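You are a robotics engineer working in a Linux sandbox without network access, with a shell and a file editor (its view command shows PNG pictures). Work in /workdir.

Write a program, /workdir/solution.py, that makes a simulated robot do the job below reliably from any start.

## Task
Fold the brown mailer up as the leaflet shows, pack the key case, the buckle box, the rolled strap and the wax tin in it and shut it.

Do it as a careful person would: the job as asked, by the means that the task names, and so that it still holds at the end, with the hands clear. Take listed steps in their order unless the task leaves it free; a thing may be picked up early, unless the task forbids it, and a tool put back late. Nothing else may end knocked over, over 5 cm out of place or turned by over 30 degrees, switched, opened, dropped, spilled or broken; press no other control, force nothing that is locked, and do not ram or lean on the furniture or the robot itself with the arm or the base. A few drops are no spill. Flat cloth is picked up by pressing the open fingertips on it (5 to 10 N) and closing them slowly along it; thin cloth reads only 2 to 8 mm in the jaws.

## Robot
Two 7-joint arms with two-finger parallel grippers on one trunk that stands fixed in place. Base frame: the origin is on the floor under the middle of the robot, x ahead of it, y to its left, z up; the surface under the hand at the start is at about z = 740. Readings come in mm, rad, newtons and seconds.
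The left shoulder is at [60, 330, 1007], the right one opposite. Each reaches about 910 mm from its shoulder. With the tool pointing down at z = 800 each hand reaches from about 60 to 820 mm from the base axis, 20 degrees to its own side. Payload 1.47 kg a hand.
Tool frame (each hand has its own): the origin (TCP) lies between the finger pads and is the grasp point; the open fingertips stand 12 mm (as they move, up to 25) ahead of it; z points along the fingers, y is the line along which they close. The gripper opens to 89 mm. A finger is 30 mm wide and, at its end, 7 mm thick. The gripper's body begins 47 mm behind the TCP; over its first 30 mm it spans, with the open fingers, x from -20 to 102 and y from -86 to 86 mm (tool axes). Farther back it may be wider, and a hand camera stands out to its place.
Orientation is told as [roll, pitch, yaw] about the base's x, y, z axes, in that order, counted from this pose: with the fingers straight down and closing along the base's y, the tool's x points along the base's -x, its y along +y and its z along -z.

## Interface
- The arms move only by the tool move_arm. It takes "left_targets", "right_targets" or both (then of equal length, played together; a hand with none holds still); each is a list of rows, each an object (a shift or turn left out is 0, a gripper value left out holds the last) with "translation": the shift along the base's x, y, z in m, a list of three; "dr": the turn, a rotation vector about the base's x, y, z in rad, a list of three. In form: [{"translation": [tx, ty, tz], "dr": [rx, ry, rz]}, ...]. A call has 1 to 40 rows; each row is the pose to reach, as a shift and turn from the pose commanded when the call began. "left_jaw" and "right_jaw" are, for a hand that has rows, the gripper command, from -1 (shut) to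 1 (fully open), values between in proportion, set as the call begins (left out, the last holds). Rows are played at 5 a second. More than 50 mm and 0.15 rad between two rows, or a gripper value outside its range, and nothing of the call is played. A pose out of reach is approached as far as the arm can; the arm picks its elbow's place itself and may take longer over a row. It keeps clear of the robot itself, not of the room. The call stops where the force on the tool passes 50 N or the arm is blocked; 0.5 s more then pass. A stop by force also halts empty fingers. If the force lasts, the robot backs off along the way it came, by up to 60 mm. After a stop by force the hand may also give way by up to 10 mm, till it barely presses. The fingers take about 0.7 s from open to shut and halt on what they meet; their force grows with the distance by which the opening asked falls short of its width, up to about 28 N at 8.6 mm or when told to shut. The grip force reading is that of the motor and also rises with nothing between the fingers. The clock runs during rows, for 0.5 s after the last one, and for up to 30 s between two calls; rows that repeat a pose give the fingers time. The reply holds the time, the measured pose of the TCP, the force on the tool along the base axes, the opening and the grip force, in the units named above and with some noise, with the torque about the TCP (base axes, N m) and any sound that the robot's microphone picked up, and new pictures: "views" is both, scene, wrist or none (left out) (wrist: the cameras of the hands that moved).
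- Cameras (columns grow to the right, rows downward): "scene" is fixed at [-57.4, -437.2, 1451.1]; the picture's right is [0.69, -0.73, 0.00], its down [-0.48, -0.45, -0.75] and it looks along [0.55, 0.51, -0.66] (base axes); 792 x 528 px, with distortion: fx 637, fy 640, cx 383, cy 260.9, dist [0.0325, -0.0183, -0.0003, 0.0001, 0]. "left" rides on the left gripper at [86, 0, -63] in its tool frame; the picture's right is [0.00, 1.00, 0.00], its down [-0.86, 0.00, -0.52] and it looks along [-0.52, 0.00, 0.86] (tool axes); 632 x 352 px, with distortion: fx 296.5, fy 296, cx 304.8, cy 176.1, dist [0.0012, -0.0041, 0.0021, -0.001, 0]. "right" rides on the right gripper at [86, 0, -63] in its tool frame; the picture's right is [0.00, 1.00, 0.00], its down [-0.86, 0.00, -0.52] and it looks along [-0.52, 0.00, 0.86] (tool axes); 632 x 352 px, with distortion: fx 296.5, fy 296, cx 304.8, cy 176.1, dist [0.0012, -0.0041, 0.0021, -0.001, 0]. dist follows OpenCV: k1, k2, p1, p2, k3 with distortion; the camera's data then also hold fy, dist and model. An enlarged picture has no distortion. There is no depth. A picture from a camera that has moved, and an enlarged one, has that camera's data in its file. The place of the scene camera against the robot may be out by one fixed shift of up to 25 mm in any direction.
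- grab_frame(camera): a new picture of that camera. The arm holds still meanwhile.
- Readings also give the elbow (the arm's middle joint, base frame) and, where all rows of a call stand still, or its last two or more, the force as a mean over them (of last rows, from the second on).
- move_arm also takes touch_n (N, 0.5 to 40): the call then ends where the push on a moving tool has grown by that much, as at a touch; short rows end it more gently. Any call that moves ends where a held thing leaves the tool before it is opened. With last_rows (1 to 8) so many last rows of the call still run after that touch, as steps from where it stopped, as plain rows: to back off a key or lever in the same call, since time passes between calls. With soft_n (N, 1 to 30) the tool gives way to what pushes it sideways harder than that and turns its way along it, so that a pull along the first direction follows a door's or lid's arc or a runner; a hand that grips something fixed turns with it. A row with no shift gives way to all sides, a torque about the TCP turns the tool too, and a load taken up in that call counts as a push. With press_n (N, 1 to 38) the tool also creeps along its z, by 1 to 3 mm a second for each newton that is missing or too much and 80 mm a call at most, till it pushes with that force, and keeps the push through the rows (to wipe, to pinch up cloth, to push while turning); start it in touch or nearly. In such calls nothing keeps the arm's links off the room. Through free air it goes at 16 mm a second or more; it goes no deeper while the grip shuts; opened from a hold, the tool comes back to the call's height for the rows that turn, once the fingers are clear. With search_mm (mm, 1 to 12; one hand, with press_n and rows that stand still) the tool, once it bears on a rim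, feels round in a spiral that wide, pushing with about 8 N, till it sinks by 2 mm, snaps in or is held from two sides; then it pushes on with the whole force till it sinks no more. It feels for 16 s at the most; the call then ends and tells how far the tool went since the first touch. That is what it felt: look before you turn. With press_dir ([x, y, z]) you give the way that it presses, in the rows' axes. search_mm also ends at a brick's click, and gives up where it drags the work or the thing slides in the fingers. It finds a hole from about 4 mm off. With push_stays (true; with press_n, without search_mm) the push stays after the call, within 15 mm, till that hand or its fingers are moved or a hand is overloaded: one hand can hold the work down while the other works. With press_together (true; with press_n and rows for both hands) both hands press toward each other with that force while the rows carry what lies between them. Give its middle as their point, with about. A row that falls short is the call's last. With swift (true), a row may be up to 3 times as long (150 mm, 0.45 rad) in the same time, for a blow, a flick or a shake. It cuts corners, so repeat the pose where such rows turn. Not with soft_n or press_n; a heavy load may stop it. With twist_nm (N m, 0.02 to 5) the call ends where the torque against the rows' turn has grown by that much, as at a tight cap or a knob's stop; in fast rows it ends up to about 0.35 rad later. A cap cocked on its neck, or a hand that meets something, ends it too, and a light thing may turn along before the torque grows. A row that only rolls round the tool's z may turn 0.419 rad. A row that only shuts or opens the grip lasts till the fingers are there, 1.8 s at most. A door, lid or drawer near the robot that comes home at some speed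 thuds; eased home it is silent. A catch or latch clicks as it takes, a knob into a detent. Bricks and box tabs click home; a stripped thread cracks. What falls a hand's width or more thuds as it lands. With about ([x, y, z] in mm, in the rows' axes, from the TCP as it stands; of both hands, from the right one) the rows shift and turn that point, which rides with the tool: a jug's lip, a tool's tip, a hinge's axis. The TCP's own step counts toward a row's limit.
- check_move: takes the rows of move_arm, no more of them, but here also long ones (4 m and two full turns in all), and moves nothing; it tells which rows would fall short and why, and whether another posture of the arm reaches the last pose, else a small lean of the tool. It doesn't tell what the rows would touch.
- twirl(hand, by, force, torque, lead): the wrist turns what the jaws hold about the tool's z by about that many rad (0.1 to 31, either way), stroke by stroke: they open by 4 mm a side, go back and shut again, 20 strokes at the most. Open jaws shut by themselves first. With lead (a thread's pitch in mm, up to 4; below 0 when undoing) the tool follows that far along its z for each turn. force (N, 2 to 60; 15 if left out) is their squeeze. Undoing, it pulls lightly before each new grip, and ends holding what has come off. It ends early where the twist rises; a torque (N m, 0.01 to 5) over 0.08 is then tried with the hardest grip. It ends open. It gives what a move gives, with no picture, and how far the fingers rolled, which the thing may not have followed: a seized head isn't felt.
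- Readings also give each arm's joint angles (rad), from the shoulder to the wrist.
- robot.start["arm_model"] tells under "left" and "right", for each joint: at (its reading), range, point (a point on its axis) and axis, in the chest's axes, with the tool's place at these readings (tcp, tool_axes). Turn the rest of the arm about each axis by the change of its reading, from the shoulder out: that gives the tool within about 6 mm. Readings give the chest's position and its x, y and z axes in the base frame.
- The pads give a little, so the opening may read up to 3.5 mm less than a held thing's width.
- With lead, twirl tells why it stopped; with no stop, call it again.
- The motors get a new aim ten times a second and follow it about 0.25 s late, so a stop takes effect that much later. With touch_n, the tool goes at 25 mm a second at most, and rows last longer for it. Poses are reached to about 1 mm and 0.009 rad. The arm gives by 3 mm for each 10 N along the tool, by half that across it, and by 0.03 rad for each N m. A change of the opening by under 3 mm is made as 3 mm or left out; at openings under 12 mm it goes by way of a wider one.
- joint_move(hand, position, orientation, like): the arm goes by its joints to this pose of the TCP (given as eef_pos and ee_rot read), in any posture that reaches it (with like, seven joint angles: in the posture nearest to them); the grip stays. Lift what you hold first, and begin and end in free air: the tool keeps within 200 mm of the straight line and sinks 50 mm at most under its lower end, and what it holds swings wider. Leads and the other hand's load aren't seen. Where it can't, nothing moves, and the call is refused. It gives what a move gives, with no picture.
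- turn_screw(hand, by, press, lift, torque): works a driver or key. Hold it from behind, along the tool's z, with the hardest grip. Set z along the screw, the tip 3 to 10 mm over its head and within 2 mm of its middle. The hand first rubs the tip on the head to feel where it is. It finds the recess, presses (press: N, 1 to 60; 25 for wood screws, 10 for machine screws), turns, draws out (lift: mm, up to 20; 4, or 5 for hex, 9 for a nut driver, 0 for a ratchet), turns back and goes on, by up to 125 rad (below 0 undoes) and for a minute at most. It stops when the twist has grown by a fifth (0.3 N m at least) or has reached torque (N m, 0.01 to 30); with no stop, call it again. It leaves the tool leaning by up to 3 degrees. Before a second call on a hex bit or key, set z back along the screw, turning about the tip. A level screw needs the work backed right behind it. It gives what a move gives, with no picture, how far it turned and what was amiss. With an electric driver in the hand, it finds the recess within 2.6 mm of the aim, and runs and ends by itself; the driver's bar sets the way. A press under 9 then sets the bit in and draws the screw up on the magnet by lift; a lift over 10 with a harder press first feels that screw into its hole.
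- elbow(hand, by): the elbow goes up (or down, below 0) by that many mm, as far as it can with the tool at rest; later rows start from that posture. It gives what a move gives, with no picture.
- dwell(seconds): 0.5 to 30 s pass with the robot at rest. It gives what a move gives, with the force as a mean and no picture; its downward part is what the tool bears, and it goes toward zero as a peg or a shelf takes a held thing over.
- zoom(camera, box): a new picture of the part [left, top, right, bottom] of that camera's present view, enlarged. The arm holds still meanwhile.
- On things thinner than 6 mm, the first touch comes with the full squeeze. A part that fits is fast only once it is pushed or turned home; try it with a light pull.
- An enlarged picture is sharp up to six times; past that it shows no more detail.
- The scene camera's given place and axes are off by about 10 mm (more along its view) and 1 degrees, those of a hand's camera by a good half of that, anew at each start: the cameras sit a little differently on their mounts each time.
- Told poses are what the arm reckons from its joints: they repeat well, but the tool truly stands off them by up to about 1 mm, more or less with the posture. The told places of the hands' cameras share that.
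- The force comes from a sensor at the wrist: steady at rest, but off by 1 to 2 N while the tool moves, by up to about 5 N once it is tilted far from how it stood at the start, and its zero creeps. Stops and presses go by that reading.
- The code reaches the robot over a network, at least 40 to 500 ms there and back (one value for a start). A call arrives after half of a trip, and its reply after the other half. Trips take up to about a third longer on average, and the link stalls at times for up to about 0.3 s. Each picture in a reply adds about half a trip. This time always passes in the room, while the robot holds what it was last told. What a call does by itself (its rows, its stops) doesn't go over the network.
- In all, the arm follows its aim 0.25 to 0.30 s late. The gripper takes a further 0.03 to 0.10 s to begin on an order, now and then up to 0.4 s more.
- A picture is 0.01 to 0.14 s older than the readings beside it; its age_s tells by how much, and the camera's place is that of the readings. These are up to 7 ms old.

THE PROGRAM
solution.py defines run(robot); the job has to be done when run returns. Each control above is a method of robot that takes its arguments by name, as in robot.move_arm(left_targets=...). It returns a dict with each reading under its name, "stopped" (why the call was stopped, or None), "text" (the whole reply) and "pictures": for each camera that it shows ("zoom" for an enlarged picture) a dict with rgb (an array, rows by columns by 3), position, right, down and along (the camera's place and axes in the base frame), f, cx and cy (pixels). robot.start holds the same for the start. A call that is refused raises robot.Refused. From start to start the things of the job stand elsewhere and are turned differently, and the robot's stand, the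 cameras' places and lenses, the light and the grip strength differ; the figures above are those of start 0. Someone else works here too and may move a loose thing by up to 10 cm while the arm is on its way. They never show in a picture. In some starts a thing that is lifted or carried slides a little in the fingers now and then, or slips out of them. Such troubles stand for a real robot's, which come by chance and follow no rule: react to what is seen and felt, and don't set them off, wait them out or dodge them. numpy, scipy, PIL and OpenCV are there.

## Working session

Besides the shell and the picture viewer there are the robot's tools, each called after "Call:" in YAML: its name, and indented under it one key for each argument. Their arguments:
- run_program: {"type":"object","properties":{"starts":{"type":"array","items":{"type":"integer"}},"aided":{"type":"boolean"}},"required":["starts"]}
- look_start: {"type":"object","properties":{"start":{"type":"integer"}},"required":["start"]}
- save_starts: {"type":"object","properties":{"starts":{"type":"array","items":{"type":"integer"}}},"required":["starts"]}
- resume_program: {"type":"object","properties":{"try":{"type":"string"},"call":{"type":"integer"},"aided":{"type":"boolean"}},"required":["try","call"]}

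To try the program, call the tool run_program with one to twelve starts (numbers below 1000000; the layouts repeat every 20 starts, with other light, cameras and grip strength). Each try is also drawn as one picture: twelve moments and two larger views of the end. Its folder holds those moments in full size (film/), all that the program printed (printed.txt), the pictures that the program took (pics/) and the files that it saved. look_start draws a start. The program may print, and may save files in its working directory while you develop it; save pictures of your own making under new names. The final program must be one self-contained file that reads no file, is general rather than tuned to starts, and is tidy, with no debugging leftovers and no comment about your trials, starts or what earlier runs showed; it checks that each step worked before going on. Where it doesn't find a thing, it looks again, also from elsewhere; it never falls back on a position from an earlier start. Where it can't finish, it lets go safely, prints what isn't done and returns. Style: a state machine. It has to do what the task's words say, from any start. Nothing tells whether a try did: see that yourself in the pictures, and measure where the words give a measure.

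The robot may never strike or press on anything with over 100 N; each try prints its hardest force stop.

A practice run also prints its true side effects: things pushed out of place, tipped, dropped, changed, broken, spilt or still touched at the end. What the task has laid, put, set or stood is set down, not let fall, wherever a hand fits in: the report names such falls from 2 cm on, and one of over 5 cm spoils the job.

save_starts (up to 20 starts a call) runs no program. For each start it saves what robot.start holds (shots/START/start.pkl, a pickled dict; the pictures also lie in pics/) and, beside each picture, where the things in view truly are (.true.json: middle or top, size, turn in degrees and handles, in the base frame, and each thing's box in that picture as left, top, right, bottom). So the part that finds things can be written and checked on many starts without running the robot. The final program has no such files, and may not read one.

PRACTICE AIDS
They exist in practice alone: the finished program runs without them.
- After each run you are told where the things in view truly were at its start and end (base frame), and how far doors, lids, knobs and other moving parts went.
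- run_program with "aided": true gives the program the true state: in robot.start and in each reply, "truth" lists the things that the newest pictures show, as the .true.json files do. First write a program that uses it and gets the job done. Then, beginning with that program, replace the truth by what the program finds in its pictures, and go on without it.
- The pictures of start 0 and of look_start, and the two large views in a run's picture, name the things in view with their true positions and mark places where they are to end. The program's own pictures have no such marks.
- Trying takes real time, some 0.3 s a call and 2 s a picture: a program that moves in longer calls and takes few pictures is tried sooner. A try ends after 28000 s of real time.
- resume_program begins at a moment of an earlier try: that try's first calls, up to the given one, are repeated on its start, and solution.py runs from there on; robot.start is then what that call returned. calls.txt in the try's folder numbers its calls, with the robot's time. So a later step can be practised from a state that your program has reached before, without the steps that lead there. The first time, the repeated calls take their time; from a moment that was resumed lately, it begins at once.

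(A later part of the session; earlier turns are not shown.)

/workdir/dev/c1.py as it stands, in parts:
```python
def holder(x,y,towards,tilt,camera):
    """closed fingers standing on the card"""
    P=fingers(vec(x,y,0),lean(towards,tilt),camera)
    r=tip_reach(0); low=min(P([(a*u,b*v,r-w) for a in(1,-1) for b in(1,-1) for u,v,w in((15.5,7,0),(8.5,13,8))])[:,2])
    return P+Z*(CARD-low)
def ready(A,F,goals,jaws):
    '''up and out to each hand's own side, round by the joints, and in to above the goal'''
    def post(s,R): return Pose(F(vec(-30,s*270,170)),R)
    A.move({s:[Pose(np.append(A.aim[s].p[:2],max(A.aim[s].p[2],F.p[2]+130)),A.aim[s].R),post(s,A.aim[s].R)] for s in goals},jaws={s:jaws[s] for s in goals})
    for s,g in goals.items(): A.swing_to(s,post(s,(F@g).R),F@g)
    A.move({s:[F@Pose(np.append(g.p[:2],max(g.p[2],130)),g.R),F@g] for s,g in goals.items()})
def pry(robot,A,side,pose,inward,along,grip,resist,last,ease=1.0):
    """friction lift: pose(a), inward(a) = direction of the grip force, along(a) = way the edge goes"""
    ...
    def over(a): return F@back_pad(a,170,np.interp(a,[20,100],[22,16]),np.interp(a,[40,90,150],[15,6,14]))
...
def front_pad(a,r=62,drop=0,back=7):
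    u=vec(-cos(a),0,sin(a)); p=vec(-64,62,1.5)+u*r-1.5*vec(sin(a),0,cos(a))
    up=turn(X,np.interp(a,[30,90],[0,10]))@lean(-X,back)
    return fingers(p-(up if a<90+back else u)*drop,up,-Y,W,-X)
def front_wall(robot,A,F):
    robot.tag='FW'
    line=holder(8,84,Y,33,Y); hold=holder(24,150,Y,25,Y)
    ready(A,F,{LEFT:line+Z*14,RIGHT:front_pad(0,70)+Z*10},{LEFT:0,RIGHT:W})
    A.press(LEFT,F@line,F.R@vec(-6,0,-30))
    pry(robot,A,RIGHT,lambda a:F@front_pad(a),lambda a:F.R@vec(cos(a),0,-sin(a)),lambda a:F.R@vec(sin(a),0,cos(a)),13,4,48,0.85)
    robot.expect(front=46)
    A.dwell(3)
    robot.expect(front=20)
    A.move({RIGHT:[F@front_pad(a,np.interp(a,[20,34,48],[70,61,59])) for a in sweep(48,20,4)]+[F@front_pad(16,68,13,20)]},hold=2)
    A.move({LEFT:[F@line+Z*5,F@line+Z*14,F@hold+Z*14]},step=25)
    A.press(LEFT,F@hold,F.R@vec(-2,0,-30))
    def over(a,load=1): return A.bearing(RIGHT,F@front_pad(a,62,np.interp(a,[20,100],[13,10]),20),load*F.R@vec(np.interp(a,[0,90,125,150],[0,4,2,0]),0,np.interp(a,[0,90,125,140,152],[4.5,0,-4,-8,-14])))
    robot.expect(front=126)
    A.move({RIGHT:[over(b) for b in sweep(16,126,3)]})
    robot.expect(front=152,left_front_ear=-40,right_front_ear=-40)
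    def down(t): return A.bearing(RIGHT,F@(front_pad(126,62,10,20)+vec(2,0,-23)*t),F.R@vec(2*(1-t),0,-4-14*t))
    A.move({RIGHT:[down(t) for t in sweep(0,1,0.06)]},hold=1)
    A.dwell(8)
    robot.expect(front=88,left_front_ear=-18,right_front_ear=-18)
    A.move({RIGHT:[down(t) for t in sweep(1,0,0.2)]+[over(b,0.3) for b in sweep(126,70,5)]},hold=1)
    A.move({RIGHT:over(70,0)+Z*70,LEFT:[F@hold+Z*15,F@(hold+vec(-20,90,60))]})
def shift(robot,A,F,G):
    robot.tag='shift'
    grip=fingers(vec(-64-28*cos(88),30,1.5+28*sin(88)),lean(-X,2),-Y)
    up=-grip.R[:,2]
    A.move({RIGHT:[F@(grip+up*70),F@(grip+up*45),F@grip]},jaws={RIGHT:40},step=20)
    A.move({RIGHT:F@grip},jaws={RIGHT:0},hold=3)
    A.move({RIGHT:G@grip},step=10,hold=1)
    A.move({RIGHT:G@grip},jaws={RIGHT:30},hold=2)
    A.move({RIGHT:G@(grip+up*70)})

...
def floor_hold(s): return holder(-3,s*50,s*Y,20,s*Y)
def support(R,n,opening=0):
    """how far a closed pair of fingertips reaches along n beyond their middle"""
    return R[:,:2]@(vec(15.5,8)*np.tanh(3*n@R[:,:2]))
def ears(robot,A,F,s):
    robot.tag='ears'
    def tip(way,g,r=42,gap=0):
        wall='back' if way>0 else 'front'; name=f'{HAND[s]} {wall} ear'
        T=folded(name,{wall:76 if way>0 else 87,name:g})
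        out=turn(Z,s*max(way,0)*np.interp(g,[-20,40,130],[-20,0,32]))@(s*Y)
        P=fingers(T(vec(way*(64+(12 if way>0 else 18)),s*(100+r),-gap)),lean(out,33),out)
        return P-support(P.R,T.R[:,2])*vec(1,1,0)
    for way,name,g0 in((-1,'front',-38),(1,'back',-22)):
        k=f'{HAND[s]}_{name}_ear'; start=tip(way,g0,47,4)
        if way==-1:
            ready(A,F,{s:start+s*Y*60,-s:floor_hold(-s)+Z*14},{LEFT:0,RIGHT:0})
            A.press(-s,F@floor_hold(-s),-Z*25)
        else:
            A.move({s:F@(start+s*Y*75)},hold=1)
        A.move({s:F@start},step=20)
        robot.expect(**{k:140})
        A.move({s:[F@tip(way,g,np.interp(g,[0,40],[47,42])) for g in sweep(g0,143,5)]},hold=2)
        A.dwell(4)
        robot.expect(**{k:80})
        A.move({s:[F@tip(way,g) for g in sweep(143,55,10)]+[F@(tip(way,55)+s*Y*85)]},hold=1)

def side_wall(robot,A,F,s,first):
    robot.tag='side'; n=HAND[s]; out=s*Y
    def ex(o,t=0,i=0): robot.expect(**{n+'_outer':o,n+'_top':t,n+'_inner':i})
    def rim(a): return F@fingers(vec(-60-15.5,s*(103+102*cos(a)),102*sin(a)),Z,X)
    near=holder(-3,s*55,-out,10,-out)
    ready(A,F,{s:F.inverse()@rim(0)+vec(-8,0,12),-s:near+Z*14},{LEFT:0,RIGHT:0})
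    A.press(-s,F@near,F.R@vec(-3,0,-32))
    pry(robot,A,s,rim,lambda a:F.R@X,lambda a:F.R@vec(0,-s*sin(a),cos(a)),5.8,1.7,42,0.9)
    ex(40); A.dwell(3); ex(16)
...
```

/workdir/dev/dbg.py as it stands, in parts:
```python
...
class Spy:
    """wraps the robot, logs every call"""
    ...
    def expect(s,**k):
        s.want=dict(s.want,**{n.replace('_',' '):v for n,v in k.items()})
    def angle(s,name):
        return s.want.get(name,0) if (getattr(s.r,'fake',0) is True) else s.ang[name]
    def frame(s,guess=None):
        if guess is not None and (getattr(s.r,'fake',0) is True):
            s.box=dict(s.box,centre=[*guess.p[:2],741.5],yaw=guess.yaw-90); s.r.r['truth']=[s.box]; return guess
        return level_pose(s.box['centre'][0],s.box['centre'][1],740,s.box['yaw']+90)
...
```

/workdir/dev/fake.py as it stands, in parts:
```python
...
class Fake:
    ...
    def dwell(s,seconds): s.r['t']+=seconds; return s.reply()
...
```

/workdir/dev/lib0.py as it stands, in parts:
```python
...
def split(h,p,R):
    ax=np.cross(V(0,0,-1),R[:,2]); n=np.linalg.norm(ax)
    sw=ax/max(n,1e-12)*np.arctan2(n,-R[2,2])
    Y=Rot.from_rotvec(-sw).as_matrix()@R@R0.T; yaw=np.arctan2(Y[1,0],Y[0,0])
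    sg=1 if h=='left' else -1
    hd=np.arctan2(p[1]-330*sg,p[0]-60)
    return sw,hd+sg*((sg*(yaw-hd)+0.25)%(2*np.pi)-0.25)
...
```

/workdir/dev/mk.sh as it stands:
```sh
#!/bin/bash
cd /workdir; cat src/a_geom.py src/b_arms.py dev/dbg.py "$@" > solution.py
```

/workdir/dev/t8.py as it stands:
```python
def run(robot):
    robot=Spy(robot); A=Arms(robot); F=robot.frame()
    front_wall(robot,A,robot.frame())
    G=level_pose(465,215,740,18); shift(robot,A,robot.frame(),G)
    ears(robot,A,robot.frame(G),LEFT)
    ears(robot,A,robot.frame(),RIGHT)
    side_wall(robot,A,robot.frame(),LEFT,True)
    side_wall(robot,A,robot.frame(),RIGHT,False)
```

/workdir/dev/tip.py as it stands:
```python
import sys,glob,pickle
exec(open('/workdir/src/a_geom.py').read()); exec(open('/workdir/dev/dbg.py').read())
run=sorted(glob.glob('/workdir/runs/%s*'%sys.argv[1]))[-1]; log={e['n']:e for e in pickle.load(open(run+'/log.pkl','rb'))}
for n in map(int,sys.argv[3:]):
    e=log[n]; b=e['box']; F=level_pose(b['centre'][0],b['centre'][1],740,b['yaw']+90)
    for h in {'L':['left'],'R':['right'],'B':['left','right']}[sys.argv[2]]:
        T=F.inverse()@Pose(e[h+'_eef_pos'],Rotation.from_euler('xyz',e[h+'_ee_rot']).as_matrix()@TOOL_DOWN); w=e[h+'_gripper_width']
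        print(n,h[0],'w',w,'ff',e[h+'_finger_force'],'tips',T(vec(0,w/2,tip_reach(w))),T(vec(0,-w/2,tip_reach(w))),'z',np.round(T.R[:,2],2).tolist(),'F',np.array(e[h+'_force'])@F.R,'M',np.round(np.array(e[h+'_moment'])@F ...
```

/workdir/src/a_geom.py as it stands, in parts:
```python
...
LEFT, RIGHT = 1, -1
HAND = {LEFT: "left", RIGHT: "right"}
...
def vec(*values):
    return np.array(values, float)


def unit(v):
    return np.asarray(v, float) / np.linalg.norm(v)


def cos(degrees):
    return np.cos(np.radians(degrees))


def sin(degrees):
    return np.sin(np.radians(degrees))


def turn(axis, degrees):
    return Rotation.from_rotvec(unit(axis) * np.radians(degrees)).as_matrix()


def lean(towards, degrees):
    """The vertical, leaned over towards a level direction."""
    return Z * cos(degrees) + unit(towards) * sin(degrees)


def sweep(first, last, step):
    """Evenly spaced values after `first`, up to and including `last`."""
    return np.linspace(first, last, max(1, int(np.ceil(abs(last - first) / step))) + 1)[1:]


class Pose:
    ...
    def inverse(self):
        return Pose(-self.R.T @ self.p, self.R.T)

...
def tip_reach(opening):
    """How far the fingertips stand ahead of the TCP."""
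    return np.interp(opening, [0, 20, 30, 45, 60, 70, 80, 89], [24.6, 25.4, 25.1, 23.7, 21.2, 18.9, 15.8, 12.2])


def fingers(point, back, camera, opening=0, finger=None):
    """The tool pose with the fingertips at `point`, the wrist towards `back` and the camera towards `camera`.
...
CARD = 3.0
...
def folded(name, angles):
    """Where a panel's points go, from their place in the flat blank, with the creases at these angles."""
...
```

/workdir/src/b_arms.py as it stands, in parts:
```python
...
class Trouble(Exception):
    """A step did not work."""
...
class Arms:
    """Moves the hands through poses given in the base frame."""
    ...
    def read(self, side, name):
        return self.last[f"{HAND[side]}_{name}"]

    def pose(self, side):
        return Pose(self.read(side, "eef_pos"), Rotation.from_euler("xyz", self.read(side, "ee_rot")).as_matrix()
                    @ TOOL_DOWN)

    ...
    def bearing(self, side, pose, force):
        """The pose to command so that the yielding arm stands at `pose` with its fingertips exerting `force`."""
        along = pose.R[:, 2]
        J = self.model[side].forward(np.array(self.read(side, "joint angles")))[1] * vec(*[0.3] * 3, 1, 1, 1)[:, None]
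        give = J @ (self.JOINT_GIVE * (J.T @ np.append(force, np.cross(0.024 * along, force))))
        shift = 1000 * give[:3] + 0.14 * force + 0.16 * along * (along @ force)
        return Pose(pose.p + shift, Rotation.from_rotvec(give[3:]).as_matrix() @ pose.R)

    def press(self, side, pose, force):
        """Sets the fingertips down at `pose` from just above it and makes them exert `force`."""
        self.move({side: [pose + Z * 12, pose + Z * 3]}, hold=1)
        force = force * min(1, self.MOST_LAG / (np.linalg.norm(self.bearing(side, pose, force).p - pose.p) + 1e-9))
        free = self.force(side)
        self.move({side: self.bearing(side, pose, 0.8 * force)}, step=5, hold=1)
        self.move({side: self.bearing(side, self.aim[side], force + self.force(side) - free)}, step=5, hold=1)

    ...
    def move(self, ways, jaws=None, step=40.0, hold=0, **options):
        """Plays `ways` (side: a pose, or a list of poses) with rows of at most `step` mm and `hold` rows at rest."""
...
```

View /workdir/pics/v.png

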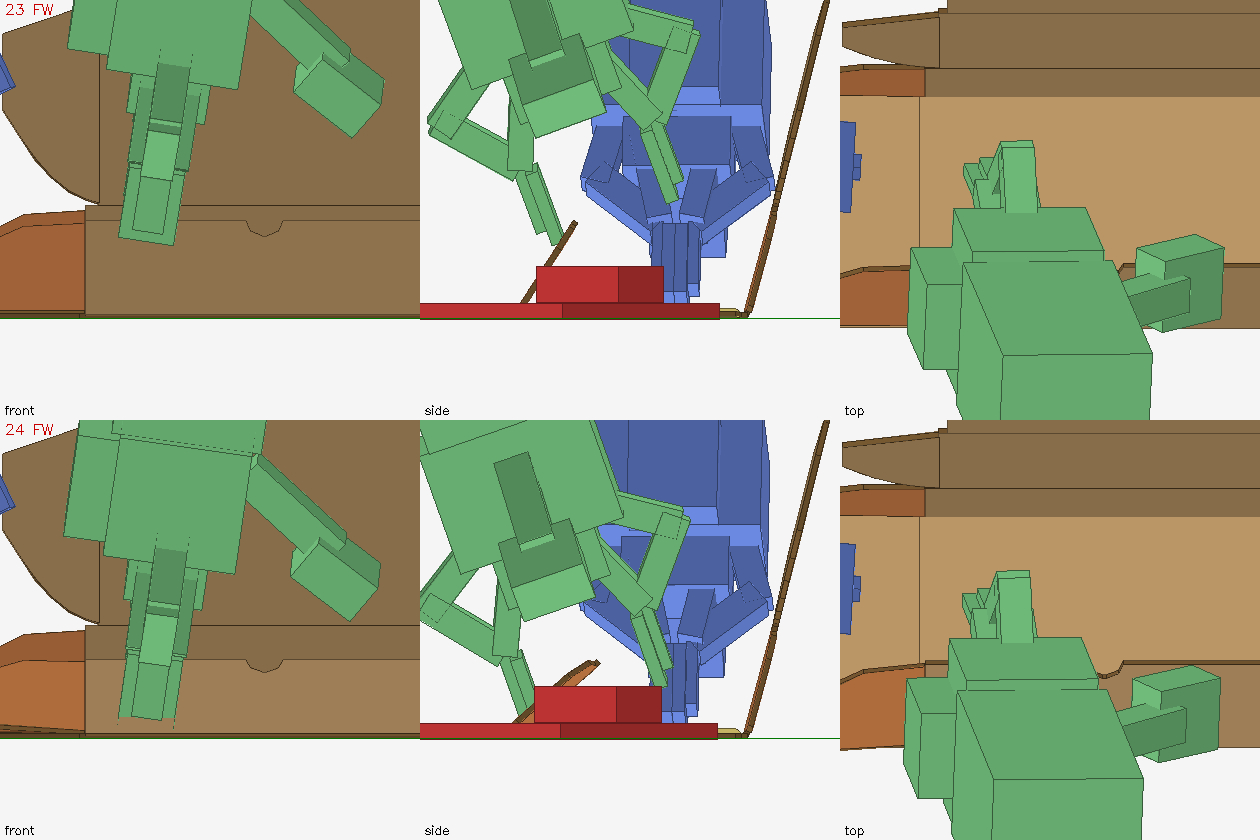

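```bash
cd /workdir; python3 - <<'E'
s=open('dev/c1.py').read()
a=s.index("    robot.expect(front=126)"); b=s.index("def shift(")
s=s[:a]+'''    robot.expect(front=105)
    A.move({RIGHT:[over(b) for b in sweep(16,105,3)]},hold=5)
    robot.expect(front=52)
    def tip(a,load=1):
        R=front_pad(90,back=20).R; T=folded('front',{'front':a})
        P=fingers(T(vec(-64-53,62,0))-support(R,T.R[:,2]),-R[:,2],-Y)
        return A.bearing(RIGHT,F@P,load*np.interp(a,[45,90,135,152],[0,4,7,14])*F.R@unit(T.R[:,2]-Z*np.interp(a,[90,140],[0,0.6])))
    A.move({RIGHT:[over(b,0.3) for b in sweep(105,50,8)]+[over(50,0)+F.R@vec(-25,0,45)]})
    A.move({RIGHT:[tip(38)+Z*50,tip(38)+Z*45,tip(38)]},jaws={RIGHT:0},step=15)
    robot.expect(front=152,left_front_ear=-40,right_front_ear=-40)
    A.move({RIGHT:[tip(b) for b in [*sweep(38,128,4),*sweep(128,152,1.5)]]},hold=1)
    A.dwell(8)
    robot.expect(front=88,left_front_ear=-18,right_front_ear=-18)
    A.move({RIGHT:[tip(b,0.3) for b in sweep(152,70,5)]},hold=1)
    A.move({RIGHT:tip(70,0)+Z*70,LEFT:[F@hold+Z*15,F@(hold+vec(-20,90,60))]})
'''+s[b:]
s=s.replace("        return P-support(P.R,T.R[:,2])*vec(1,1,0)\n","        P=P-support(P.R,T.R[:,2])*vec(1,1,0)\n        return P+Z*max(0,7-lowest(P))\n")
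s=s.replace('''def holder(x,y,towards,tilt,camera):
    """closed fingers standing on the card"""
    P=fingers(vec(x,y,0),lean(towards,tilt),camera)
    r=tip_reach(0); low=min(P([(a*u,b*v,r-w) for a in(1,-1) for b in(1,-1) for u,v,w in((15.5,7,0),(8.5,13,8))])[:,2])
    return P+Z*(CARD-low)''','''def lowest(P):
    r=tip_reach(0); return min(P([(a*u,b*v,r-w) for a in(1,-1) for b in(1,-1) for u,v,w in((15.5,7,0),(8.5,13,8))])[:,2])
def holder(x,y,towards,tilt,camera):
    """closed fingers standing on the card"""
    P=fingers(vec(x,y,0),lean(towards,tilt),camera)
    return P+Z*(CARD-lowest(P))''')
s=s.replace("A.move({s:F@(start+s*Y*75)},hold=1)","A.move({s:F@(start+s*Y*75+Z*10)},hold=1)")
open('dev/c1.py','w').write(s)
E
dev/mk.sh dev/c1.py dev/t8.py; PL=1 python3 dev/fake.py 11 038 23 2>&1 | grep -v "^ a\|^miss" | grep -v side | tail -50
```

```text
0 t90  L[-0 -0 -0]w60 R[-0 0 0]w0 (426,232,-0) 18/0 back=76
left min [-0.7, -0.7, -0.6, 2.0, -0.1, 0.0, -1.1] max [0.4, 0.5, 0.9, 3.0, 1.7, 1.3, 2.0]
right min [0.1, 0.1, -0.5, 0.8, -0.2, 0.2, -0.5] max [1.6, 1.2, 0.5, 2.2, 1.1, 1.3, 2.6]
t 448
6 FW L.plate/floor 0@1; L.plate/table 3@1
8 FW R.plate/table 1@2
9 FW R.plate/table -2@2; R.plate/front -1@4
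10 FW R.plate/table 0@1
11 FW R.plate/front 1@1
17 FW R.plate/front -2@1
20 FW L.plate/l outer 0@1; L.plate/l top 1@1; L.plate/table 3@1
22 FW R.plate/front -5@35; R.rib/front -4@28
23 FW R.plate/front -2@1
25 FW R.plate/front -5@32; R.rib/front -4@32
27 FW R.plate/front 2@3
30 shift R.plate/front -2@1
31 shift R.plate/front -2@1; R.rib/front -2@2
32 shift R.rib/front 2@1
39 ears R.plate/floor 0@1
41 ears L.link/l front ear 3@3
42 ears L.plate/l front ear -3@32; L.rib/l front ear 0@39
44 ears L.plate/l front ear 2@1
46 ears L.blackbox/l wing 2@4
47 ears L.plate/l back ear -3@28
49 ears L.inlink/l front ear 2@1; L.plate/l back ear 3@1
55 ears L.plate/floor 0@1
57 ears R.link/r front ear 3@3
58 ears R.plate/r front ear -4@32; R.rib/r front ear 0@39
60 ears R.plate/r front ear 2@1
62 ears R.blackbox/r wing 2@4
63 ears R.plate/r back ear -3@28
65 ears R.inlink/r front ear 2@1; R.plate/r back ear 3@1
```

Call:
resume_program:
  try: "038_start11"
  call: 29
  aided: true

```text
start 11: the program crashed; ended at 384 s after 115 calls; force stops 2, the hardest at 50 N; side effects: mailer lid is still touched; mailer left dust is still touched; mailer left side is still touched; mailer left inner is still touched; picture: runs/042_start11/film.png
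truly, at the start (base frame, mm): brown mailer middle [425.0, 232.0, 741.0], turned -107.0 degrees; key case middle [456.0, -230.0, 758.0], turned 82.0 degrees; brown mailer inside top [428.0, 231.0, 743.0], turned -107.0 degrees; buckle box middle [547.0, -245.0, 759.0], turned 82.0 degrees; rolled strap middle [560.0, -149.0, 759.0], turned 82.0 degrees; wax tin middle [470.0, -130.0, 758.0], turned 82.0 degrees; spares board middle [513.0, -195.0, 744.0], turned 82.0 degrees; brown mailer back wall middle [516.0, 203.0, 741.0], turned to -0.0 degrees (shut 90.0, open 0.0); brown mailer right outer wall middle [384.0, 103.0, 741.0], turned to 0.0 degrees (shut 90.0, open 0.0); brown mailer front wall middle [334.0, 261.0, 741.0], turned to 0.0 degrees (shut 90.0, open 0.0); brown mailer right back ear middle [476.0, 81.0, 741.0], turned to 0.0 degrees (shut 90.0, open 0.0); brown mailer right front ear middle [296.0, 138.0, 741.0], turned to -0.0 degrees (shut 90.0, open 0.0); brown mailer right wall top middle [374.0, 70.0, 741.0], turned to 0.0 degrees (shut 90.0, open 0.0); brown mailer left outer wall middle [465.0, 361.0, 741.0], turned to 0.0 degrees (shut 90.0, open 0.0); brown mailer right inner wall middle [363.0, 37.0, 741.0], turned to 0.0 degrees (shut 90.0, open 0.0); brown mailer left back ear middle [553.0, 326.0, 741.0], turned to 0.0 degrees (shut 90.0, open 0.0)
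truly, at the end (base frame, mm): brown mailer middle [546.0, 218.0, 742.0], turned 15.0 degrees; key case middle [456.0, -230.0, 758.0], turned 82.0 degrees; buckle box middle [547.0, -245.0, 759.0], turned 82.0 degrees; rolled strap middle [560.0, -149.0, 759.0], turned 82.0 degrees; wax tin middle [470.0, -130.0, 758.0], turned 82.0 degrees; brown mailer left front ear middle [460.0, 155.0, 775.0], turned to 90.0 degrees (shut 90.0, open 0.0); brown mailer left inner wall middle [452.0, 193.0, 777.0], turned to 119.1 degrees (shut 90.0, open 0.0); brown mailer left outer wall middle [446.0, 192.0, 773.0], turned to 90.4 degrees (shut 90.0, open 0.0); brown mailer left wall top middle [449.0, 193.0, 806.0], turned to 60.6 degrees (shut 90.0, open 0.0); brown mailer front wall middle [563.0, 153.0, 773.0], turned to 82.9 degrees (shut 90.0, open 0.0); brown mailer back wall middle [528.0, 284.0, 773.0], turned to 82.6 degrees (shut 90.0, open 0.0); brown mailer left lid wing middle [409.0, 283.0, 862.0], turned to -1.4 degrees (shut 90.0, open 0.0); brown mailer lid middle [520.0, 312.0, 862.0], turned to -15.5 degrees (shut 90.0, open 0.0); brown mailer right front ear middle [658.0, 208.0, 776.0], turned to 78.7 degrees (shut 90.0, open 0.0); spares board middle [513.0, -195.0, 744.0], turned 82.0 degrees; brown mailer right back ear middle [640.0, 287.0, 775.0], turned to 70.9 degrees (shut 90.0, open 0.0)
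truly, parts that move: brown mailer back wall turns from 90 (shut) to 0 (open) degrees: -0 at the start, -0 to 91.6 on the way, 82.6 at the end; brown mailer right outer wall turns from 90 (shut) to 0 (open) degrees: 0 at the start, -0.3 to 2.3 on the way, -0.3 at the end; brown mailer front wall turns from 90 (shut) to 0 (open) degrees: 0 at the start, 0 to 152.4 on the way, 82.9 at the end; brown mailer right back ear turns from 90 (shut) to 0 (open) degrees: 0 at the start, -1.2 to 140.6 on the way, 70.9 at the end; brown mailer right front ear turns from 90 (shut) to 0 (open) degrees: -0 at the start, -43.9 to 137.8 on the way, 78.7 at the end; brown mailer right wall top turns from 90 (shut) to 0 (open) degrees: 0 at the start, -0.5 to 0.7 on the way, 0.3 at the end; brown mailer left outer wall turns from 90 (shut) to 0 (open) degrees: 0 at the start, -0.2 to 90.9 on the way, 90.4 at the end; brown mailer right inner wall turns from 90 (shut) to 0 (open) degrees: 0 at the start, 0 to 0.5 on the way, 0.3 at the end
,211,-0) 18/0 LBE=86 LI=6 LT=7 front=84 LO=81 LFE=88
90 t334 side L[-1 0 3]w60 R[-0 -0 25]w0 (460,211,-0) 18/0 LBE=98 LI=36 LT=44 LO=91 LFE=96
91 t338 side L[-1 -0 2]w60 R[-0 0 0]w0 (461,210,-0) 18/0 LFE=90
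92 t342 side L[0 -0 1]w60 R[-1 0 13]w0 (464,211,-0) 20/0 RBE=79 LW=-3 LBE=90 back=92 LT=46
93 t344 side L[1 -0 2]w54 R[-1 0 13]w0 (464,211,-0) 20/0 LI=53 LT=56
94 t345 side L[0 -2 1]w46 R[-1 0 13]w0 (464,211,-0) 20/0 LI=71 LT=59
95 t347 side L[-0 -1 1]w38 R[-2 -0 13]w0 (464,211,-0) 20/0 LI=88
96 t348 side L[1 -2 0]w31 R[-2 -0 13]w0 (464,211,-0) 19/0 LI=101
97 t350 side L[-0 -2 1]w22 R[-2 -0 13]w0 (464,211,-0) 19/0 LI=115
98 t352 side L[1 -3 -0]w9 R[-2 -0 13]w0 (464,212,-0) 19/0 LI=120
99 t353 side L[-1 -1 -0]w24 R[-1 0 13]w0 (465,212,0) 19/0 LI=114 LT=57
100 t355 side L[-1 -0 -1]w25 R[-0 0 -0]w0 (443,217,46) 15/23 RO=2 RBE=71 LI=110 back=82 LT=48
102 t358 side L[-1 0 -1]w9 R[-0 0 -0]w0 (400,384,102) 18/20 RO=0 LI=121 LT=58
103 t361 side L[-1 -0 -1]w9 R[-0 0 -0]w0 (400,383,104) 18/19 
104 t363 side L[-0 0 -1]w9 R[0 0 0]w0 (443,489,98) 105/46 
105 t367 side L[-4 2 15]w9 R[0 0 0]w0 (546,217,0) 105/0 lid=-14
106 t368 side L[1 11 38]w9 R[0 0 0]w0 (546,217,-0) 105/0 
107 t370 side L[-1 1 0]w9 R[0 0 -0]w0 (546,217,0) 105/0 lid=-17 STOP stopped in row 4 (left hand): the force on the tool passed its limit at 50 N (the readings are from after the 
108 t372 side L[-0 1 -1]w9 R[0 0 -0]w0 (546,219,0) 105/0  STOP stopped in row 8 (left hand): the force on the tool passed its limit at 50 N (the readings are from after the 
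109 t374 side L[-0 1 0]w9 R[0 0 -0]w0 (546,218,0) 105/0 
miss 5.6 [ 0.2  0.  -0.1]
miss 5.7 [0.1 0.1 0. ]
miss 5.8 [ 0. -0. -0.]
miss 5.7 [ 0.1 -0.1 -0.1]
 a 3 grip 0.0 lift -0.1 extra 20.0
Traceback (most recent call last):
  File "solution.py", line 539, in run
    side_wall(robot,A,robot.frame(),RIGHT,False)
    ~~~~~~~~~^^^^^^^^^^^^^^^^^^^^^^^^^^^^^^^^^^^
  File "solution.py", line 498, in side_wall
    pry(robot,A,s,rim,lambda a:F.R@X,lambda a:F.R@vec(0,-s*sin(a),cos(a)),5.8,1.7,42,0.9)
    ~~~^^^^^^^^^^^^^^^^^^^^^^^^^^^^^^^^^^^^^^^^^^^^^^^^^^^^^^^^^^^^^^^^^^^^^^^^^^^^^^^^^^
  File "solution.py", line 381, in pry
    if felt(at)<1.2: raise Trouble('no lift')
                     ^^^^^^^^^^^^^^^^^^^^^^^^
<run_path>.Trouble: no lift
```

```bash
cd /workdir; sed -n 18,200p runs/042_start11/printed.txt | cut -c1-200 | grep -v "^  \|Trace" | head -90; python3 dev/tip.py 042 L 90 93 95 97 98 99; python3 dev/view.py run=042 s=3 at=-30,90,60 views=front,side 97 98 99
```

```text
16 t123 FW L[6 1 29]w0 R[-12 -0 5]w63 (428,232,-0) 18/0 front=45
 a 48 grip 11.1 lift 5.4 extra 5.7
17 t126 FW L[6 1 29]w0 R[-11 0 5]w63 (428,232,-0) 19/0 
18 t129 FW L[5 1 30]w0 R[-0 0 0]w60 (428,232,-0) 19/0 front=22
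19 t131 FW L[-0 -0 -1]w0 R[-0 0 0]w60 (427,232,-0) 19/0 
21 t134 FW L[-2 -0 25]w0 R[-0 0 0]w60 (427,232,0) 19/0 
22 t135 FW L[2 0 29]w0 R[-1 -0 0]w60 (427,232,0) 19/0 
23 t142 FW L[2 -2 29]w0 R[-5 0 -1]w61 (433,232,2) 21/1 front=108
24 t145 FW L[2 -2 30]w0 R[-0 0 0]w60 (433,232,0) 21/0 front=56
26 t156 FW L[3 -1 28]w0 R[-15 -6 18]w0 (434,232,-0) 21/0 RFE=-18 front=146 LFE=-18
27 t164 FW L[3 -1 28]w0 R[-9 -3 13]w0 (434,233,-0) 21/0 RFE=-44 front=152 LFE=-44
28 t169 FW L[2 -1 29]w0 R[-0 0 0]w0 (434,233,0) 21/0 RFE=-20 front=90 LFE=-20
29 t171 FW L[-1 -0 -0]w0 R[-0 -0 0]w0 (432,232,0) 22/0 
31 t176 shift L[-1 -0 -0]w0 R[-0 0 0]w3 (431,232,0) 22/0 front=88
32 t178 shift L[-0 -0 -0]w0 R[-1 -0 2]w3 (465,214,0) 18/0 back=71
33 t179 shift L[-1 -0 -0]w0 R[-0 0 0]w30 (465,214,-0) 18/0 
40 t193 ears L[-1 -0 -1]w0 R[-2 -0 21]w0 (465,214,-0) 18/0 
41 t194 ears L[-1 -0 -1]w0 R[-0 0 25]w0 (465,214,-0) 18/0 
42 t196 ears L[-1 -0 -1]w0 R[-1 -0 26]w0 (465,214,-0) 18/0 
43 t204 ears L[-0 0 -0]w0 R[-0 0 25]w0 (465,214,-0) 18/0 LFE=140
45 t213 ears L[-0 -0 -0]w0 R[-0 0 25]w0 (465,214,-0) 18/0 LFE=81
48 t223 ears L[-1 0 -0]w0 R[-0 0 25]w0 (465,214,-0) 18/0 LBE=140
50 t231 ears L[-1 -0 -0]w0 R[-0 -0 25]w0 (465,214,-0) 18/0 LBE=81
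51 t234 ears L[-0 -0 -0]w0 R[-0 0 0]w0 (463,213,-0) 18/0 
56 t242 ears L[-2 1 21]w0 R[-0 0 0]w0 (463,212,-0) 18/0 
57 t243 ears L[-1 1 25]w0 R[-0 0 -0]w0 (463,212,-0) 18/0 
58 t244 ears L[-1 0 25]w0 R[-0 -0 0]w0 (463,212,-0) 18/0 
59 t252 ears L[-1 1 25]w0 R[0 -1 0]w0 (463,212,-0) 18/0 RFE=138
61 t260 ears L[-1 1 25]w0 R[-0 0 0]w0 (463,212,-0) 18/0 RFE=80
62 t262 ears L[-2 1 25]w0 R[-0 0 0]w0 (463,212,-0) 18/0 
63 t263 ears L[-1 1 25]w0 R[-0 -0 0]w0 (463,212,-0) 18/0 
64 t271 ears L[-1 1 25]w0 R[-1 -0 0]w0 (463,212,-0) 18/0 RBE=141 back=72
65 t275 ears L[-1 1 25]w0 R[-1 -0 0]w0 (463,212,-0) 18/0 
66 t279 ears L[-2 1 25]w0 R[-0 0 -0]w0 (463,212,-0) 18/0 RBE=81
67 t281 side L[-1 -0 -1]w0 R[-0 0 -0]w0 (462,212,-0) 18/0 
72 t293 side L[-1 0 -0]w0 R[-2 -2 18]w0 (462,212,-0) 18/0 
73 t294 side L[-1 0 -0]w0 R[2 1 22]w0 (462,212,-0) 18/0 
74 t296 side L[-0 0 -0]w0 R[2 1 22]w0 (462,212,-0) 18/0 
75 t298 side L[-6 0 -1]w0 R[2 1 22]w0 (462,212,-0) 18/0 
miss 0.4 [5.1 1.6 0.4]
76 t300 side L[-7 0 -1]w0 R[2 1 22]w0 (462,212,-0) 18/0 LO=4
 a 3 grip 6.1 lift 0.5 extra 0.0
77 t302 side L[-6 -1 -1]w0 R[2 1 22]w0 (462,212,-0) 18/0 LO=7
 a 7 grip 5.6 lift 0.9 extra -0.3
78 t304 side L[-6 0 -1]w0 R[3 1 22]w0 (462,212,-0) 18/0 LT=2 LO=13
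 a 13 grip 5.5 lift 1.1 extra -0.1
79 t306 side L[-6 -0 -2]w0 R[3 1 22]w0 (462,212,-0) 18/0 LO=21
 a 22 grip 5.1 lift 1.5 extra 0.2
80 t309 side L[-6 1 -1]w0 R[3 1 22]w0 (462,212,-0) 18/0 LO=32
 a 33 grip 5.9 lift 0.7 extra 0.8
81 t311 side L[-5 1 -1]w0 R[3 1 22]w0 (462,212,-0) 18/0 LO=41
 a 42 grip 4.7 lift 0.9 extra 0.3
83 t316 side L[-1 -0 -1]w0 R[3 1 22]w0 (462,212,-0) 18/0 LT=1 LO=20
84 t319 side L[-0 -0 -0]w0 R[-0 -0 -0]w0 (460,211,-0) 18/0 
86 t322 side L[-1 -0 -0]w0 R[-2 -1 20]w0 (460,211,-0) 18/0 
87 t323 side L[-1 -0 -0]w0 R[-0 -0 25]w0 (460,211,-0) 18/0 
88 t328 side L[-0 0 -0]w0 R[-1 -0 25]w0 (460,211,-0) 18/0 LBE=86 LI=6 LT=7 front=84 LO=81 LFE=88
90 t334 side L[-1 0 3]w60 R[-0 -0 25]w0 (460,211,-0) 18/0 LBE=98 LI=36 LT=44 LO=91 LFE=96
91 t338 side L[-1 -0 2]w60 R[-0 0 0]w0 (461,210,-0) 18/0 LFE=90
92 t342 side L[0 -0 1]w60 R[-1 0 13]w0 (464,211,-0) 20/0 RBE=79 LW=-3 LBE=90 back=92 LT=46
93 t344 side L[1 -0 2]w54 R[-1 0 13]w0 (464,211,-0) 20/0 LI=53 LT=56
94 t345 side L[0 -2 1]w46 R[-1 0 13]w0 (464,211,-0) 20/0 LI=71 LT=59
95 t347 side L[-0 -1 1]w38 R[-2 -0 13]w0 (464,211,-0) 20/0 LI=88
96 t348 side L[1 -2 0]w31 R[-2 -0 13]w0 (464,211,-0) 19/0 LI=101
97 t350 side L[-0 -2 1]w22 R[-2 -0 13]w0 (464,211,-0) 19/0 LI=115
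98 t352 side L[1 -3 -0]w9 R[-2 -0 13]w0 (464,212,-0) 19/0 LI=120
99 t353 side L[-1 -1 -0]w24 R[-1 0 13]w0 (465,212,0) 19/0 LI=114 LT=57
100 t355 side L[-1 -0 -1]w25 R[-0 0 -0]w0 (443,217,46) 15/23 RO=2 RBE=71 LI=110 back=82 LT=48
102 t358 side L[-1 0 -1]w9 R[-0 0 -0]w0 (400,384,102) 18/20 RO=0 LI=121 LT=58
103 t361 side L[-1 -0 -1]w9 R[-0 0 -0]w0 (400,383,104) 18/19 
104 t363 side L[-0 0 -1]w9 R[0 0 0]w0 (443,489,98) 105/46 
105 t367 side L[-4 2 15]w9 R[0 0 0]w0 (546,217,0) 105/0 lid=-14
106 t368 side L[1 11 38]w9 R[0 0 0]w0 (546,217,-0) 105/0 
107 t370 side L[-1 1 0]w9 R[0 0 -0]w0 (546,217,0) 105/0 lid=-17 STOP stopped in row 4 (left hand): the force on the tool passed its limit at 50 N (the readings are from after the 
108 t372 side L[-0 1 -1]w9 R[0 0 -0]w0 (546,219,0) 105/0  STOP stopped in row 8 (left hand): the force on the tool passed its limit at 50 N (the readings are from after the 
109 t374 side L[-0 1 0]w9 R[0 0 -0]w0 (546,218,0) 105/0 
miss 5.6 [ 0.2  0.  -0.1]
miss 5.7 [0.1 0.1 0. ]
miss 5.8 [ 0. -0. -0.]
miss 5.7 [ 0.1 -0.1 -0.1]
 a 3 grip 0.0 lift -0.1 extra 20.0
<run_path>.Trouble: no lift
90 l w 60.5 ff 1.2 tips [-26.9  58.   80.7] [-27.2 110.3  50.2] z [0.29, -0.48, -0.83] F [-1.   0.1  2.3] M [-0.09, -0.08, 0.06]
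93 l w 53.6 ff 0.9 tips [-28.2  62.5  61.3] [-26.5 112.8  42.7] z [0.28, -0.34, -0.9] F [ 0.2 -0.2  2.2] M [-0.06, -0.07, 0.07]
95 l w 38.4 ff 0.4 tips [-28.2  73.2  36.6] [-27.  111.4  32.5] z [0.29, -0.11, -0.95] F [-0.4 -1.   1.4] M [-0.04, -0.16, 0.04]
97 l w 22.0 ff 0.7 tips [-29.   90.3  24.3] [-28.7 112.3  24.3] z [0.3, -0.01, -0.96] F [-0.2 -1.9  0.6] M [-0.0, -0.14, 0.03]
98 l w 9.3 ff 25.3 tips [-28.4  95.3  23.9] [-28.3 104.6  23.8] z [0.3, -0.0, -0.95] F [ 2.2 -3.4 -0.6] M [0.0, 0.14, 0.39]
99 l w 24.5 ff 0.2 tips [-30.1  88.2  23.1] [-29.7 112.7  23.1] z [0.29, -0.01, -0.96] F [-1.2 -1.5 -0.8] M [0.02, -0.09, 0.01]
97 side {'right back ear': 78.3, 'right front ear': 79.4, 'left wing': -1.8, 'left back ear': 89.6, 'left inner': 115.0, 'back': 91.4, 'left top': 57.7, 'front': 83.5, 'left outer': 89.9, 'left front ear': 89.6}
   L tip [-28.9 101.3  24.3] [(-1.0, 'plate1', 'left inner')]
   R tip [  12.9 -104.3   49.1] [(-2.8, 'plate-1', 'right back ear'), (-1.4, 'plate1', 'right back ear'), (3.6, 'rib-1', 'right back ear')]
   gap (np.float64(88.2), 'knuck1', 'blackbox')
98 side {'right back ear': 78.0, 'right front ear': 79.4, 'left wing': -2.0, 'left back ear': 89.9, 'left inner': 120.3, 'back': 91.4, 'left top': 59.2, 'front': 83.5, 'left outer': 90.4, 'left front ear': 90.0}
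   L tip [-28.3 100.   23.9] [(-0.5, 'plate1', 'left inner'), (-0.5, 'plate1', 'left top'), (0.3, 'plate-1', 'left outer'), (0.7, 'plate-1', 'left top'), (1.5, 'inlink1', 'left inner'), (1.5, 'inlink1', 'left top'), (2.9, 'inlink-1', 'left outer')]
   R tip [  12.4 -105.    49.1] [(-2.3, 'plate-1', 'right back ear'), (-1.1, 'plate1', 'right back ear'), (3.8, 'rib-1', 'right back ear')]
   gap (np.float64(94.8), 'knuck1', 'blackbox')
99 side {'right back ear': 77.9, 'right front ear': 79.4, 'left wing': -2.0, 'left back ear': 89.7, 'left inner': 113.6, 'back': 91.4, 'left top': 56.8, 'front': 83.5, 'left outer': 90.1, 'left front ear': 89.7}
   L tip [-29.9 100.4  23.1] [(-0.8, 'plate1', 'left inner')]
   R tip [  11.4 -104.8   49. ] [(-2.0, 'plate-1', 'right back ear'), (-0.8, 'plate1', 'right back ear')]
   gap (np.float64(87.0), 'knuck1', 'blackbox')
```

View /workdir/pics/v.png

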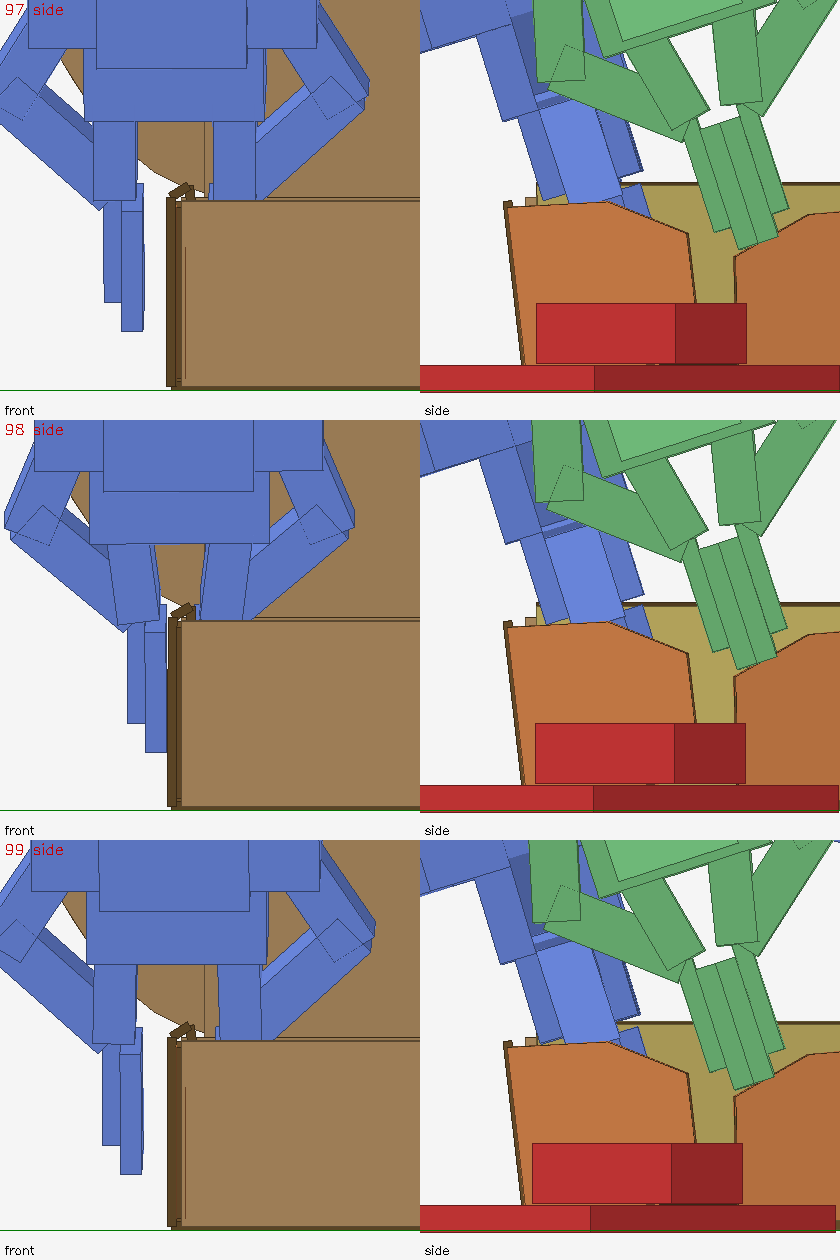

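```bash
cd /workdir; python3 - <<'E'
import pickle
L=pickle.load(open('/workdir/runs/042_start11/log.pkl','rb'))
p=None
for e in L[26:100]:
    a=e['ang']; v=(a['front'],a['back'])
    if v!=p: print(e['n'],round(e['t']),e['tag'],v,a.get('left front ear'),a.get('left back ear'),a.get('left outer'),a.get('lid'))
    p=v
for e in L[97:100]: print([l for l in e['text'].split('\n') if not l.startswith(('left','right','chest'))])
E
```

```text
26 156 FW (145.8, 74.3) -18.1 -1.2 -0.1 0.8
27 164 FW (152.4, 74.3) -43.9 -1.2 -0.2 0.8
28 169 FW (89.8, 74.3) -20.1 -1.2 -0.2 0.8
29 171 FW (89.8, 73.8) -20.1 -1.2 -0.0 0.7
31 176 shift (88.1, 73.2) -20.1 -1.2 0.0 0.7
32 178 shift (88.1, 71.3) -20.1 -1.2 0.0 0.5
33 179 shift (88.1, 71.2) -20.1 -1.2 0.0 0.5
43 204 ears (87.1, 71.2) 140.4 -1.2 0.0 0.5
45 213 ears (86.2, 71.2) 81.2 -1.1 0.0 0.5
48 223 ears (86.2, 71.9) 81.2 140.3 0.0 0.5
49 228 ears (86.1, 71.9) 81.2 140.3 0.0 0.5
50 231 ears (86.1, 70.6) 81.2 81.1 0.0 0.5
54 239 ears (86.1, 70.5) 81.2 81.1 0.0 0.4
59 252 ears (86.3, 70.5) 81.2 81.1 0.0 0.4
61 260 ears (85.5, 70.5) 81.2 81.1 0.1 0.4
64 271 ears (85.5, 72.5) 81.2 81.1 0.1 0.4
65 275 ears (85.5, 72.3) 81.2 81.0 0.1 0.4
66 279 ears (85.5, 71.0) 81.2 81.0 0.1 0.4
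76 300 side (85.5, 70.9) 81.1 81.0 3.8 0.3
84 319 side (85.5, 70.8) 81.1 81.0 19.1 0.3
88 328 side (83.6, 70.8) 88.0 86.0 80.8 0.3
90 334 side (83.5, 70.8) 96.1 98.0 90.9 0.3
91 338 side (83.5, 71.0) 90.0 96.8 90.4 0.3
92 342 side (83.5, 91.5) 89.5 89.6 89.2 0.3
93 344 side (83.5, 91.6) 89.2 89.5 87.9 0.3
94 345 side (83.5, 91.5) 89.2 89.5 87.7 0.3
95 347 side (83.5, 91.4) 89.3 89.5 88.1 0.3
['t: 350.0']
['t: 351.8']
['t: 353.2']
```

```bash
cd /workdir; python3 - <<'E'
s=open('dev/c1.py').read()
a=s.index("def side_wall(")
s=s[:a]+'''def side_hand(s,u,z,tilt,w,finger,pitch=17): return fingers(vec(-30,s*u,z),turn(X,-s*tilt)@lean(-X,pitch),X,w,finger)
def side_roll(s,f,w,tilt,outer=86,r=46):
    n=HAND[s]; out=s*Y; name=n+' inner'; half=(f+90-outer)/2
    T=folded(name,{n+' outer':outer,n+' top':half,name:half})
    R=side_hand(s,0,0,tilt,w,-out).R; normal=T.R[:,2]; away=R[:,1]*np.sign(R[:,1]@-out)
    reach=15.5*abs(R[:,0]@normal)+max(0,7*away@normal)
    p=T(vec(0,s*(173+r),-reach))
    return side_hand(s,s*p[1],p[2],tilt,w,-out)
def side_pry(robot,A,F,s):
    robot.tag='pry'; n=HAND[s]; out=s*Y
    def ex(o,t=0,i=0): robot.expect(**{n+'_outer':o,n+'_top':t,n+'_inner':i})
    def rim(a): return F@fingers(vec(-60-15.5,s*(103+102*cos(a)),102*sin(a)),Z,X)
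    near=holder(-3,s*55,-out,10,-out)
    ready(A,F,{s:F.inverse()@rim(0)+vec(-8,0,12),-s:near+Z*14},{LEFT:0,RIGHT:0})
    A.press(-s,F@near,F.R@vec(-3,0,-32))
    pry(robot,A,s,rim,lambda a:F.R@X,lambda a:F.R@vec(0,-s*sin(a),cos(a)),5.8,1.7,42,0.9)
    ex(40); A.dwell(3); ex(16)
    A.move({s:[A.bearing(s,rim(a),F.R@X*np.interp(a,[18,30],[0,5])) for a in sweep(42,18,4)]+[rim(18)-F.R@X*10]})
    A.move({s:[rim(18)+F.R@vec(-10,s*60,0),F@side_lift(s,11,150)],-s:[F@near+Z*30,F@floor_hold(-s)+Z*30]},step=25)
def side_lift(s,a,r=113): return side_hand(s,103+r*cos(a)+9*sin(a)+4,1.5+r*sin(a)-9*cos(a),35,0,-s*Y,np.interp(a,[20,70],[0,17]))
def side_up(robot,A,F,s):
    robot.tag='up'; n=HAND[s]; out=s*Y
    def ex(o,t=0,i=0): robot.expect(**{n+'_outer':o,n+'_top':t,n+'_inner':i})
    A.press(-s,F@floor_hold(-s),-Z*25)
    ex(84); robot.expect(**{n+'_front_ear':85,n+'_back_ear':85})
    A.move({s:[F@side_lift(s,11)]+[F@side_lift(s,a,np.interp(a,[40,75],[113,118])) for a in sweep(11,78,4)]+[F@side_roll(s,0,0,35)]},step=15,hold=1)
    A.move({s:F@side_roll(s,0,60,35)},jaws={s:60},hold=1)
    ex(86,44,44)
    A.move({s:[F@side_roll(s,f,60,np.interp(f,[0,85],[35,30])) for f in sweep(0,85,5)]},hold=2)
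def side_down(robot,A,F,s,first):
    robot.tag='down'; n=HAND[s]; out=s*Y
    def ex(o,t=0,i=0): robot.expect(**{n+'_outer':o,n+'_top':t,n+'_inner':i})
    if first:
        def pull(wall,a,gap=0):
            name=f'{HAND[-s]} {wall} ear'; way=1 if wall=='back' else -1
            return F@(fingers(folded(name,{wall:a,name:84})(vec(way*(64+53.5+gap),-s*142.5,1.5)),lean(-X,18),-out)+Z*(3 if way<0 else 0))
        A.move({-s:[F@floor_hold(-s)+Z*5,F@floor_hold(-s)+Z*85]},step=25)
        for wall,a0,most in(('front',84,6),('back',70,12)):
            A.move({-s:[pull(wall,a0,25),pull(wall,a0,3)]},step=25,hold=1)
            robot.expect(**{wall:90})
            A.move({-s:[A.bearing(-s,pull(wall,a),-Z*np.interp(a,[a0,a0+4,88.1,92],[0,most/2,most/2,most])) for a in sweep(a0,92,1.5)]},hold=2)
            if wall=='front': A.move({-s:[pull(wall,90,3),pull(wall,90,30)]},step=15)
    for f,w,tilt in ((108,53,20),(125,46,12),(140,38,6),(153,30,3),(165,22,0)):
        ex(84,(f+6)/2,(f+6)/2)
        A.move({s:F@side_roll(s,f,w,tilt,84,44)},jaws={s:w},step=4,hold=3)
    ex(90,90,90); robot.expect(**{n+'_front_ear':90,n+'_back_ear':90})
    grip=F@side_hand(s,99.5,23,0,0,None)
    A.move({s:grip},jaws={s:0},step=2,hold=5)
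    A.dwell(3)
    A.move({s:grip},jaws={s:30},hold=2)
    if abs(robot.angle(n+' top')-90)>8: robot.grab_frame(camera='scene'); raise Trouble('no latch')
    A.move({s:grip-grip.R[:,2]*80},step=20)
    A.move({-s:A.pose(-s)+Z*80},step=20)
    robot.grab_frame(camera=n)
'''
open('dev/c1.py','w').write(s)
open('dev/t8.py','w').write('''def run(robot):
    robot=Spy(robot); A=Arms(robot); F=robot.frame()
    side_down(robot,A,robot.frame(),LEFT,True)
    side_pry(robot,A,robot.frame(),RIGHT)
    side_up(robot,A,robot.frame(),RIGHT)
    side_down(robot,A,robot.frame(),RIGHT,False)
''')
E
dev/mk.sh dev/c1.py dev/t8.py; python3 dev/fake.py 11 042 90 2>&1 | grep -v "^ a\|^miss" | tail -50; sed -n '117,121p' runs/042_start11/calls.txt
```

```text
0 t334  L[-1 0 2]w60 R[-1 -0 25]w0 (460,211,-0) 18/0 RBE=81 RFE=80 LBE=98 LI=36 back=71 LT=44 front=84 LO=91 LFE=96
left min [-0.7, -0.8, -0.3, 2.4, 0.1, 0.0, -0.9] max [0.4, 0.2, 0.9, 3.0, 1.5, 0.9, 2.1]
right min [0.1, 0.1, -0.5, 1.6, -0.3, 0.2, -0.6] max [1.4, 0.7, 0.5, 2.2, 1.1, 1.0, 2.3]
t 443
3 down R.rib/r front ear -2@6
7 down L.rib/l inner 2@4
10 down L.inlink/l outer 3@2; L.inlink/l top 3@2
11 down L.inlink/l top 0@1; L.inlink/l outer 0@1; L.inlink/front 2@2
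12 down L.rib/l outer -4@1; L.rib/l top -4@1; L.inlink/l top -3@1; L.inlink/l outer -3@1; L.inlink/l inner -2@6; L.link/l outer -1@1; L.link/l top -1@1
39 up R.rib/r inner -3@23
42 down R.rib/r inner 2@3
45 down R.inlink/r outer 3@2; R.inlink/r top 3@2
46 down R.inlink/r top 0@1; R.inlink/r outer 0@1; R.inlink/front 2@2
47 down R.rib/r outer -4@1; R.rib/r top -4@1; R.inlink/r top -3@1; R.inlink/r outer -3@1; R.inlink/r inner -2@6; R.link/r outer -1@1; R.link/r top -1@1
117 328.5 s move_arm
118 329.6 s move_arm
119 334.0 s move_arm
120 337.6 s move_arm
121 341.6 s move_arm
```

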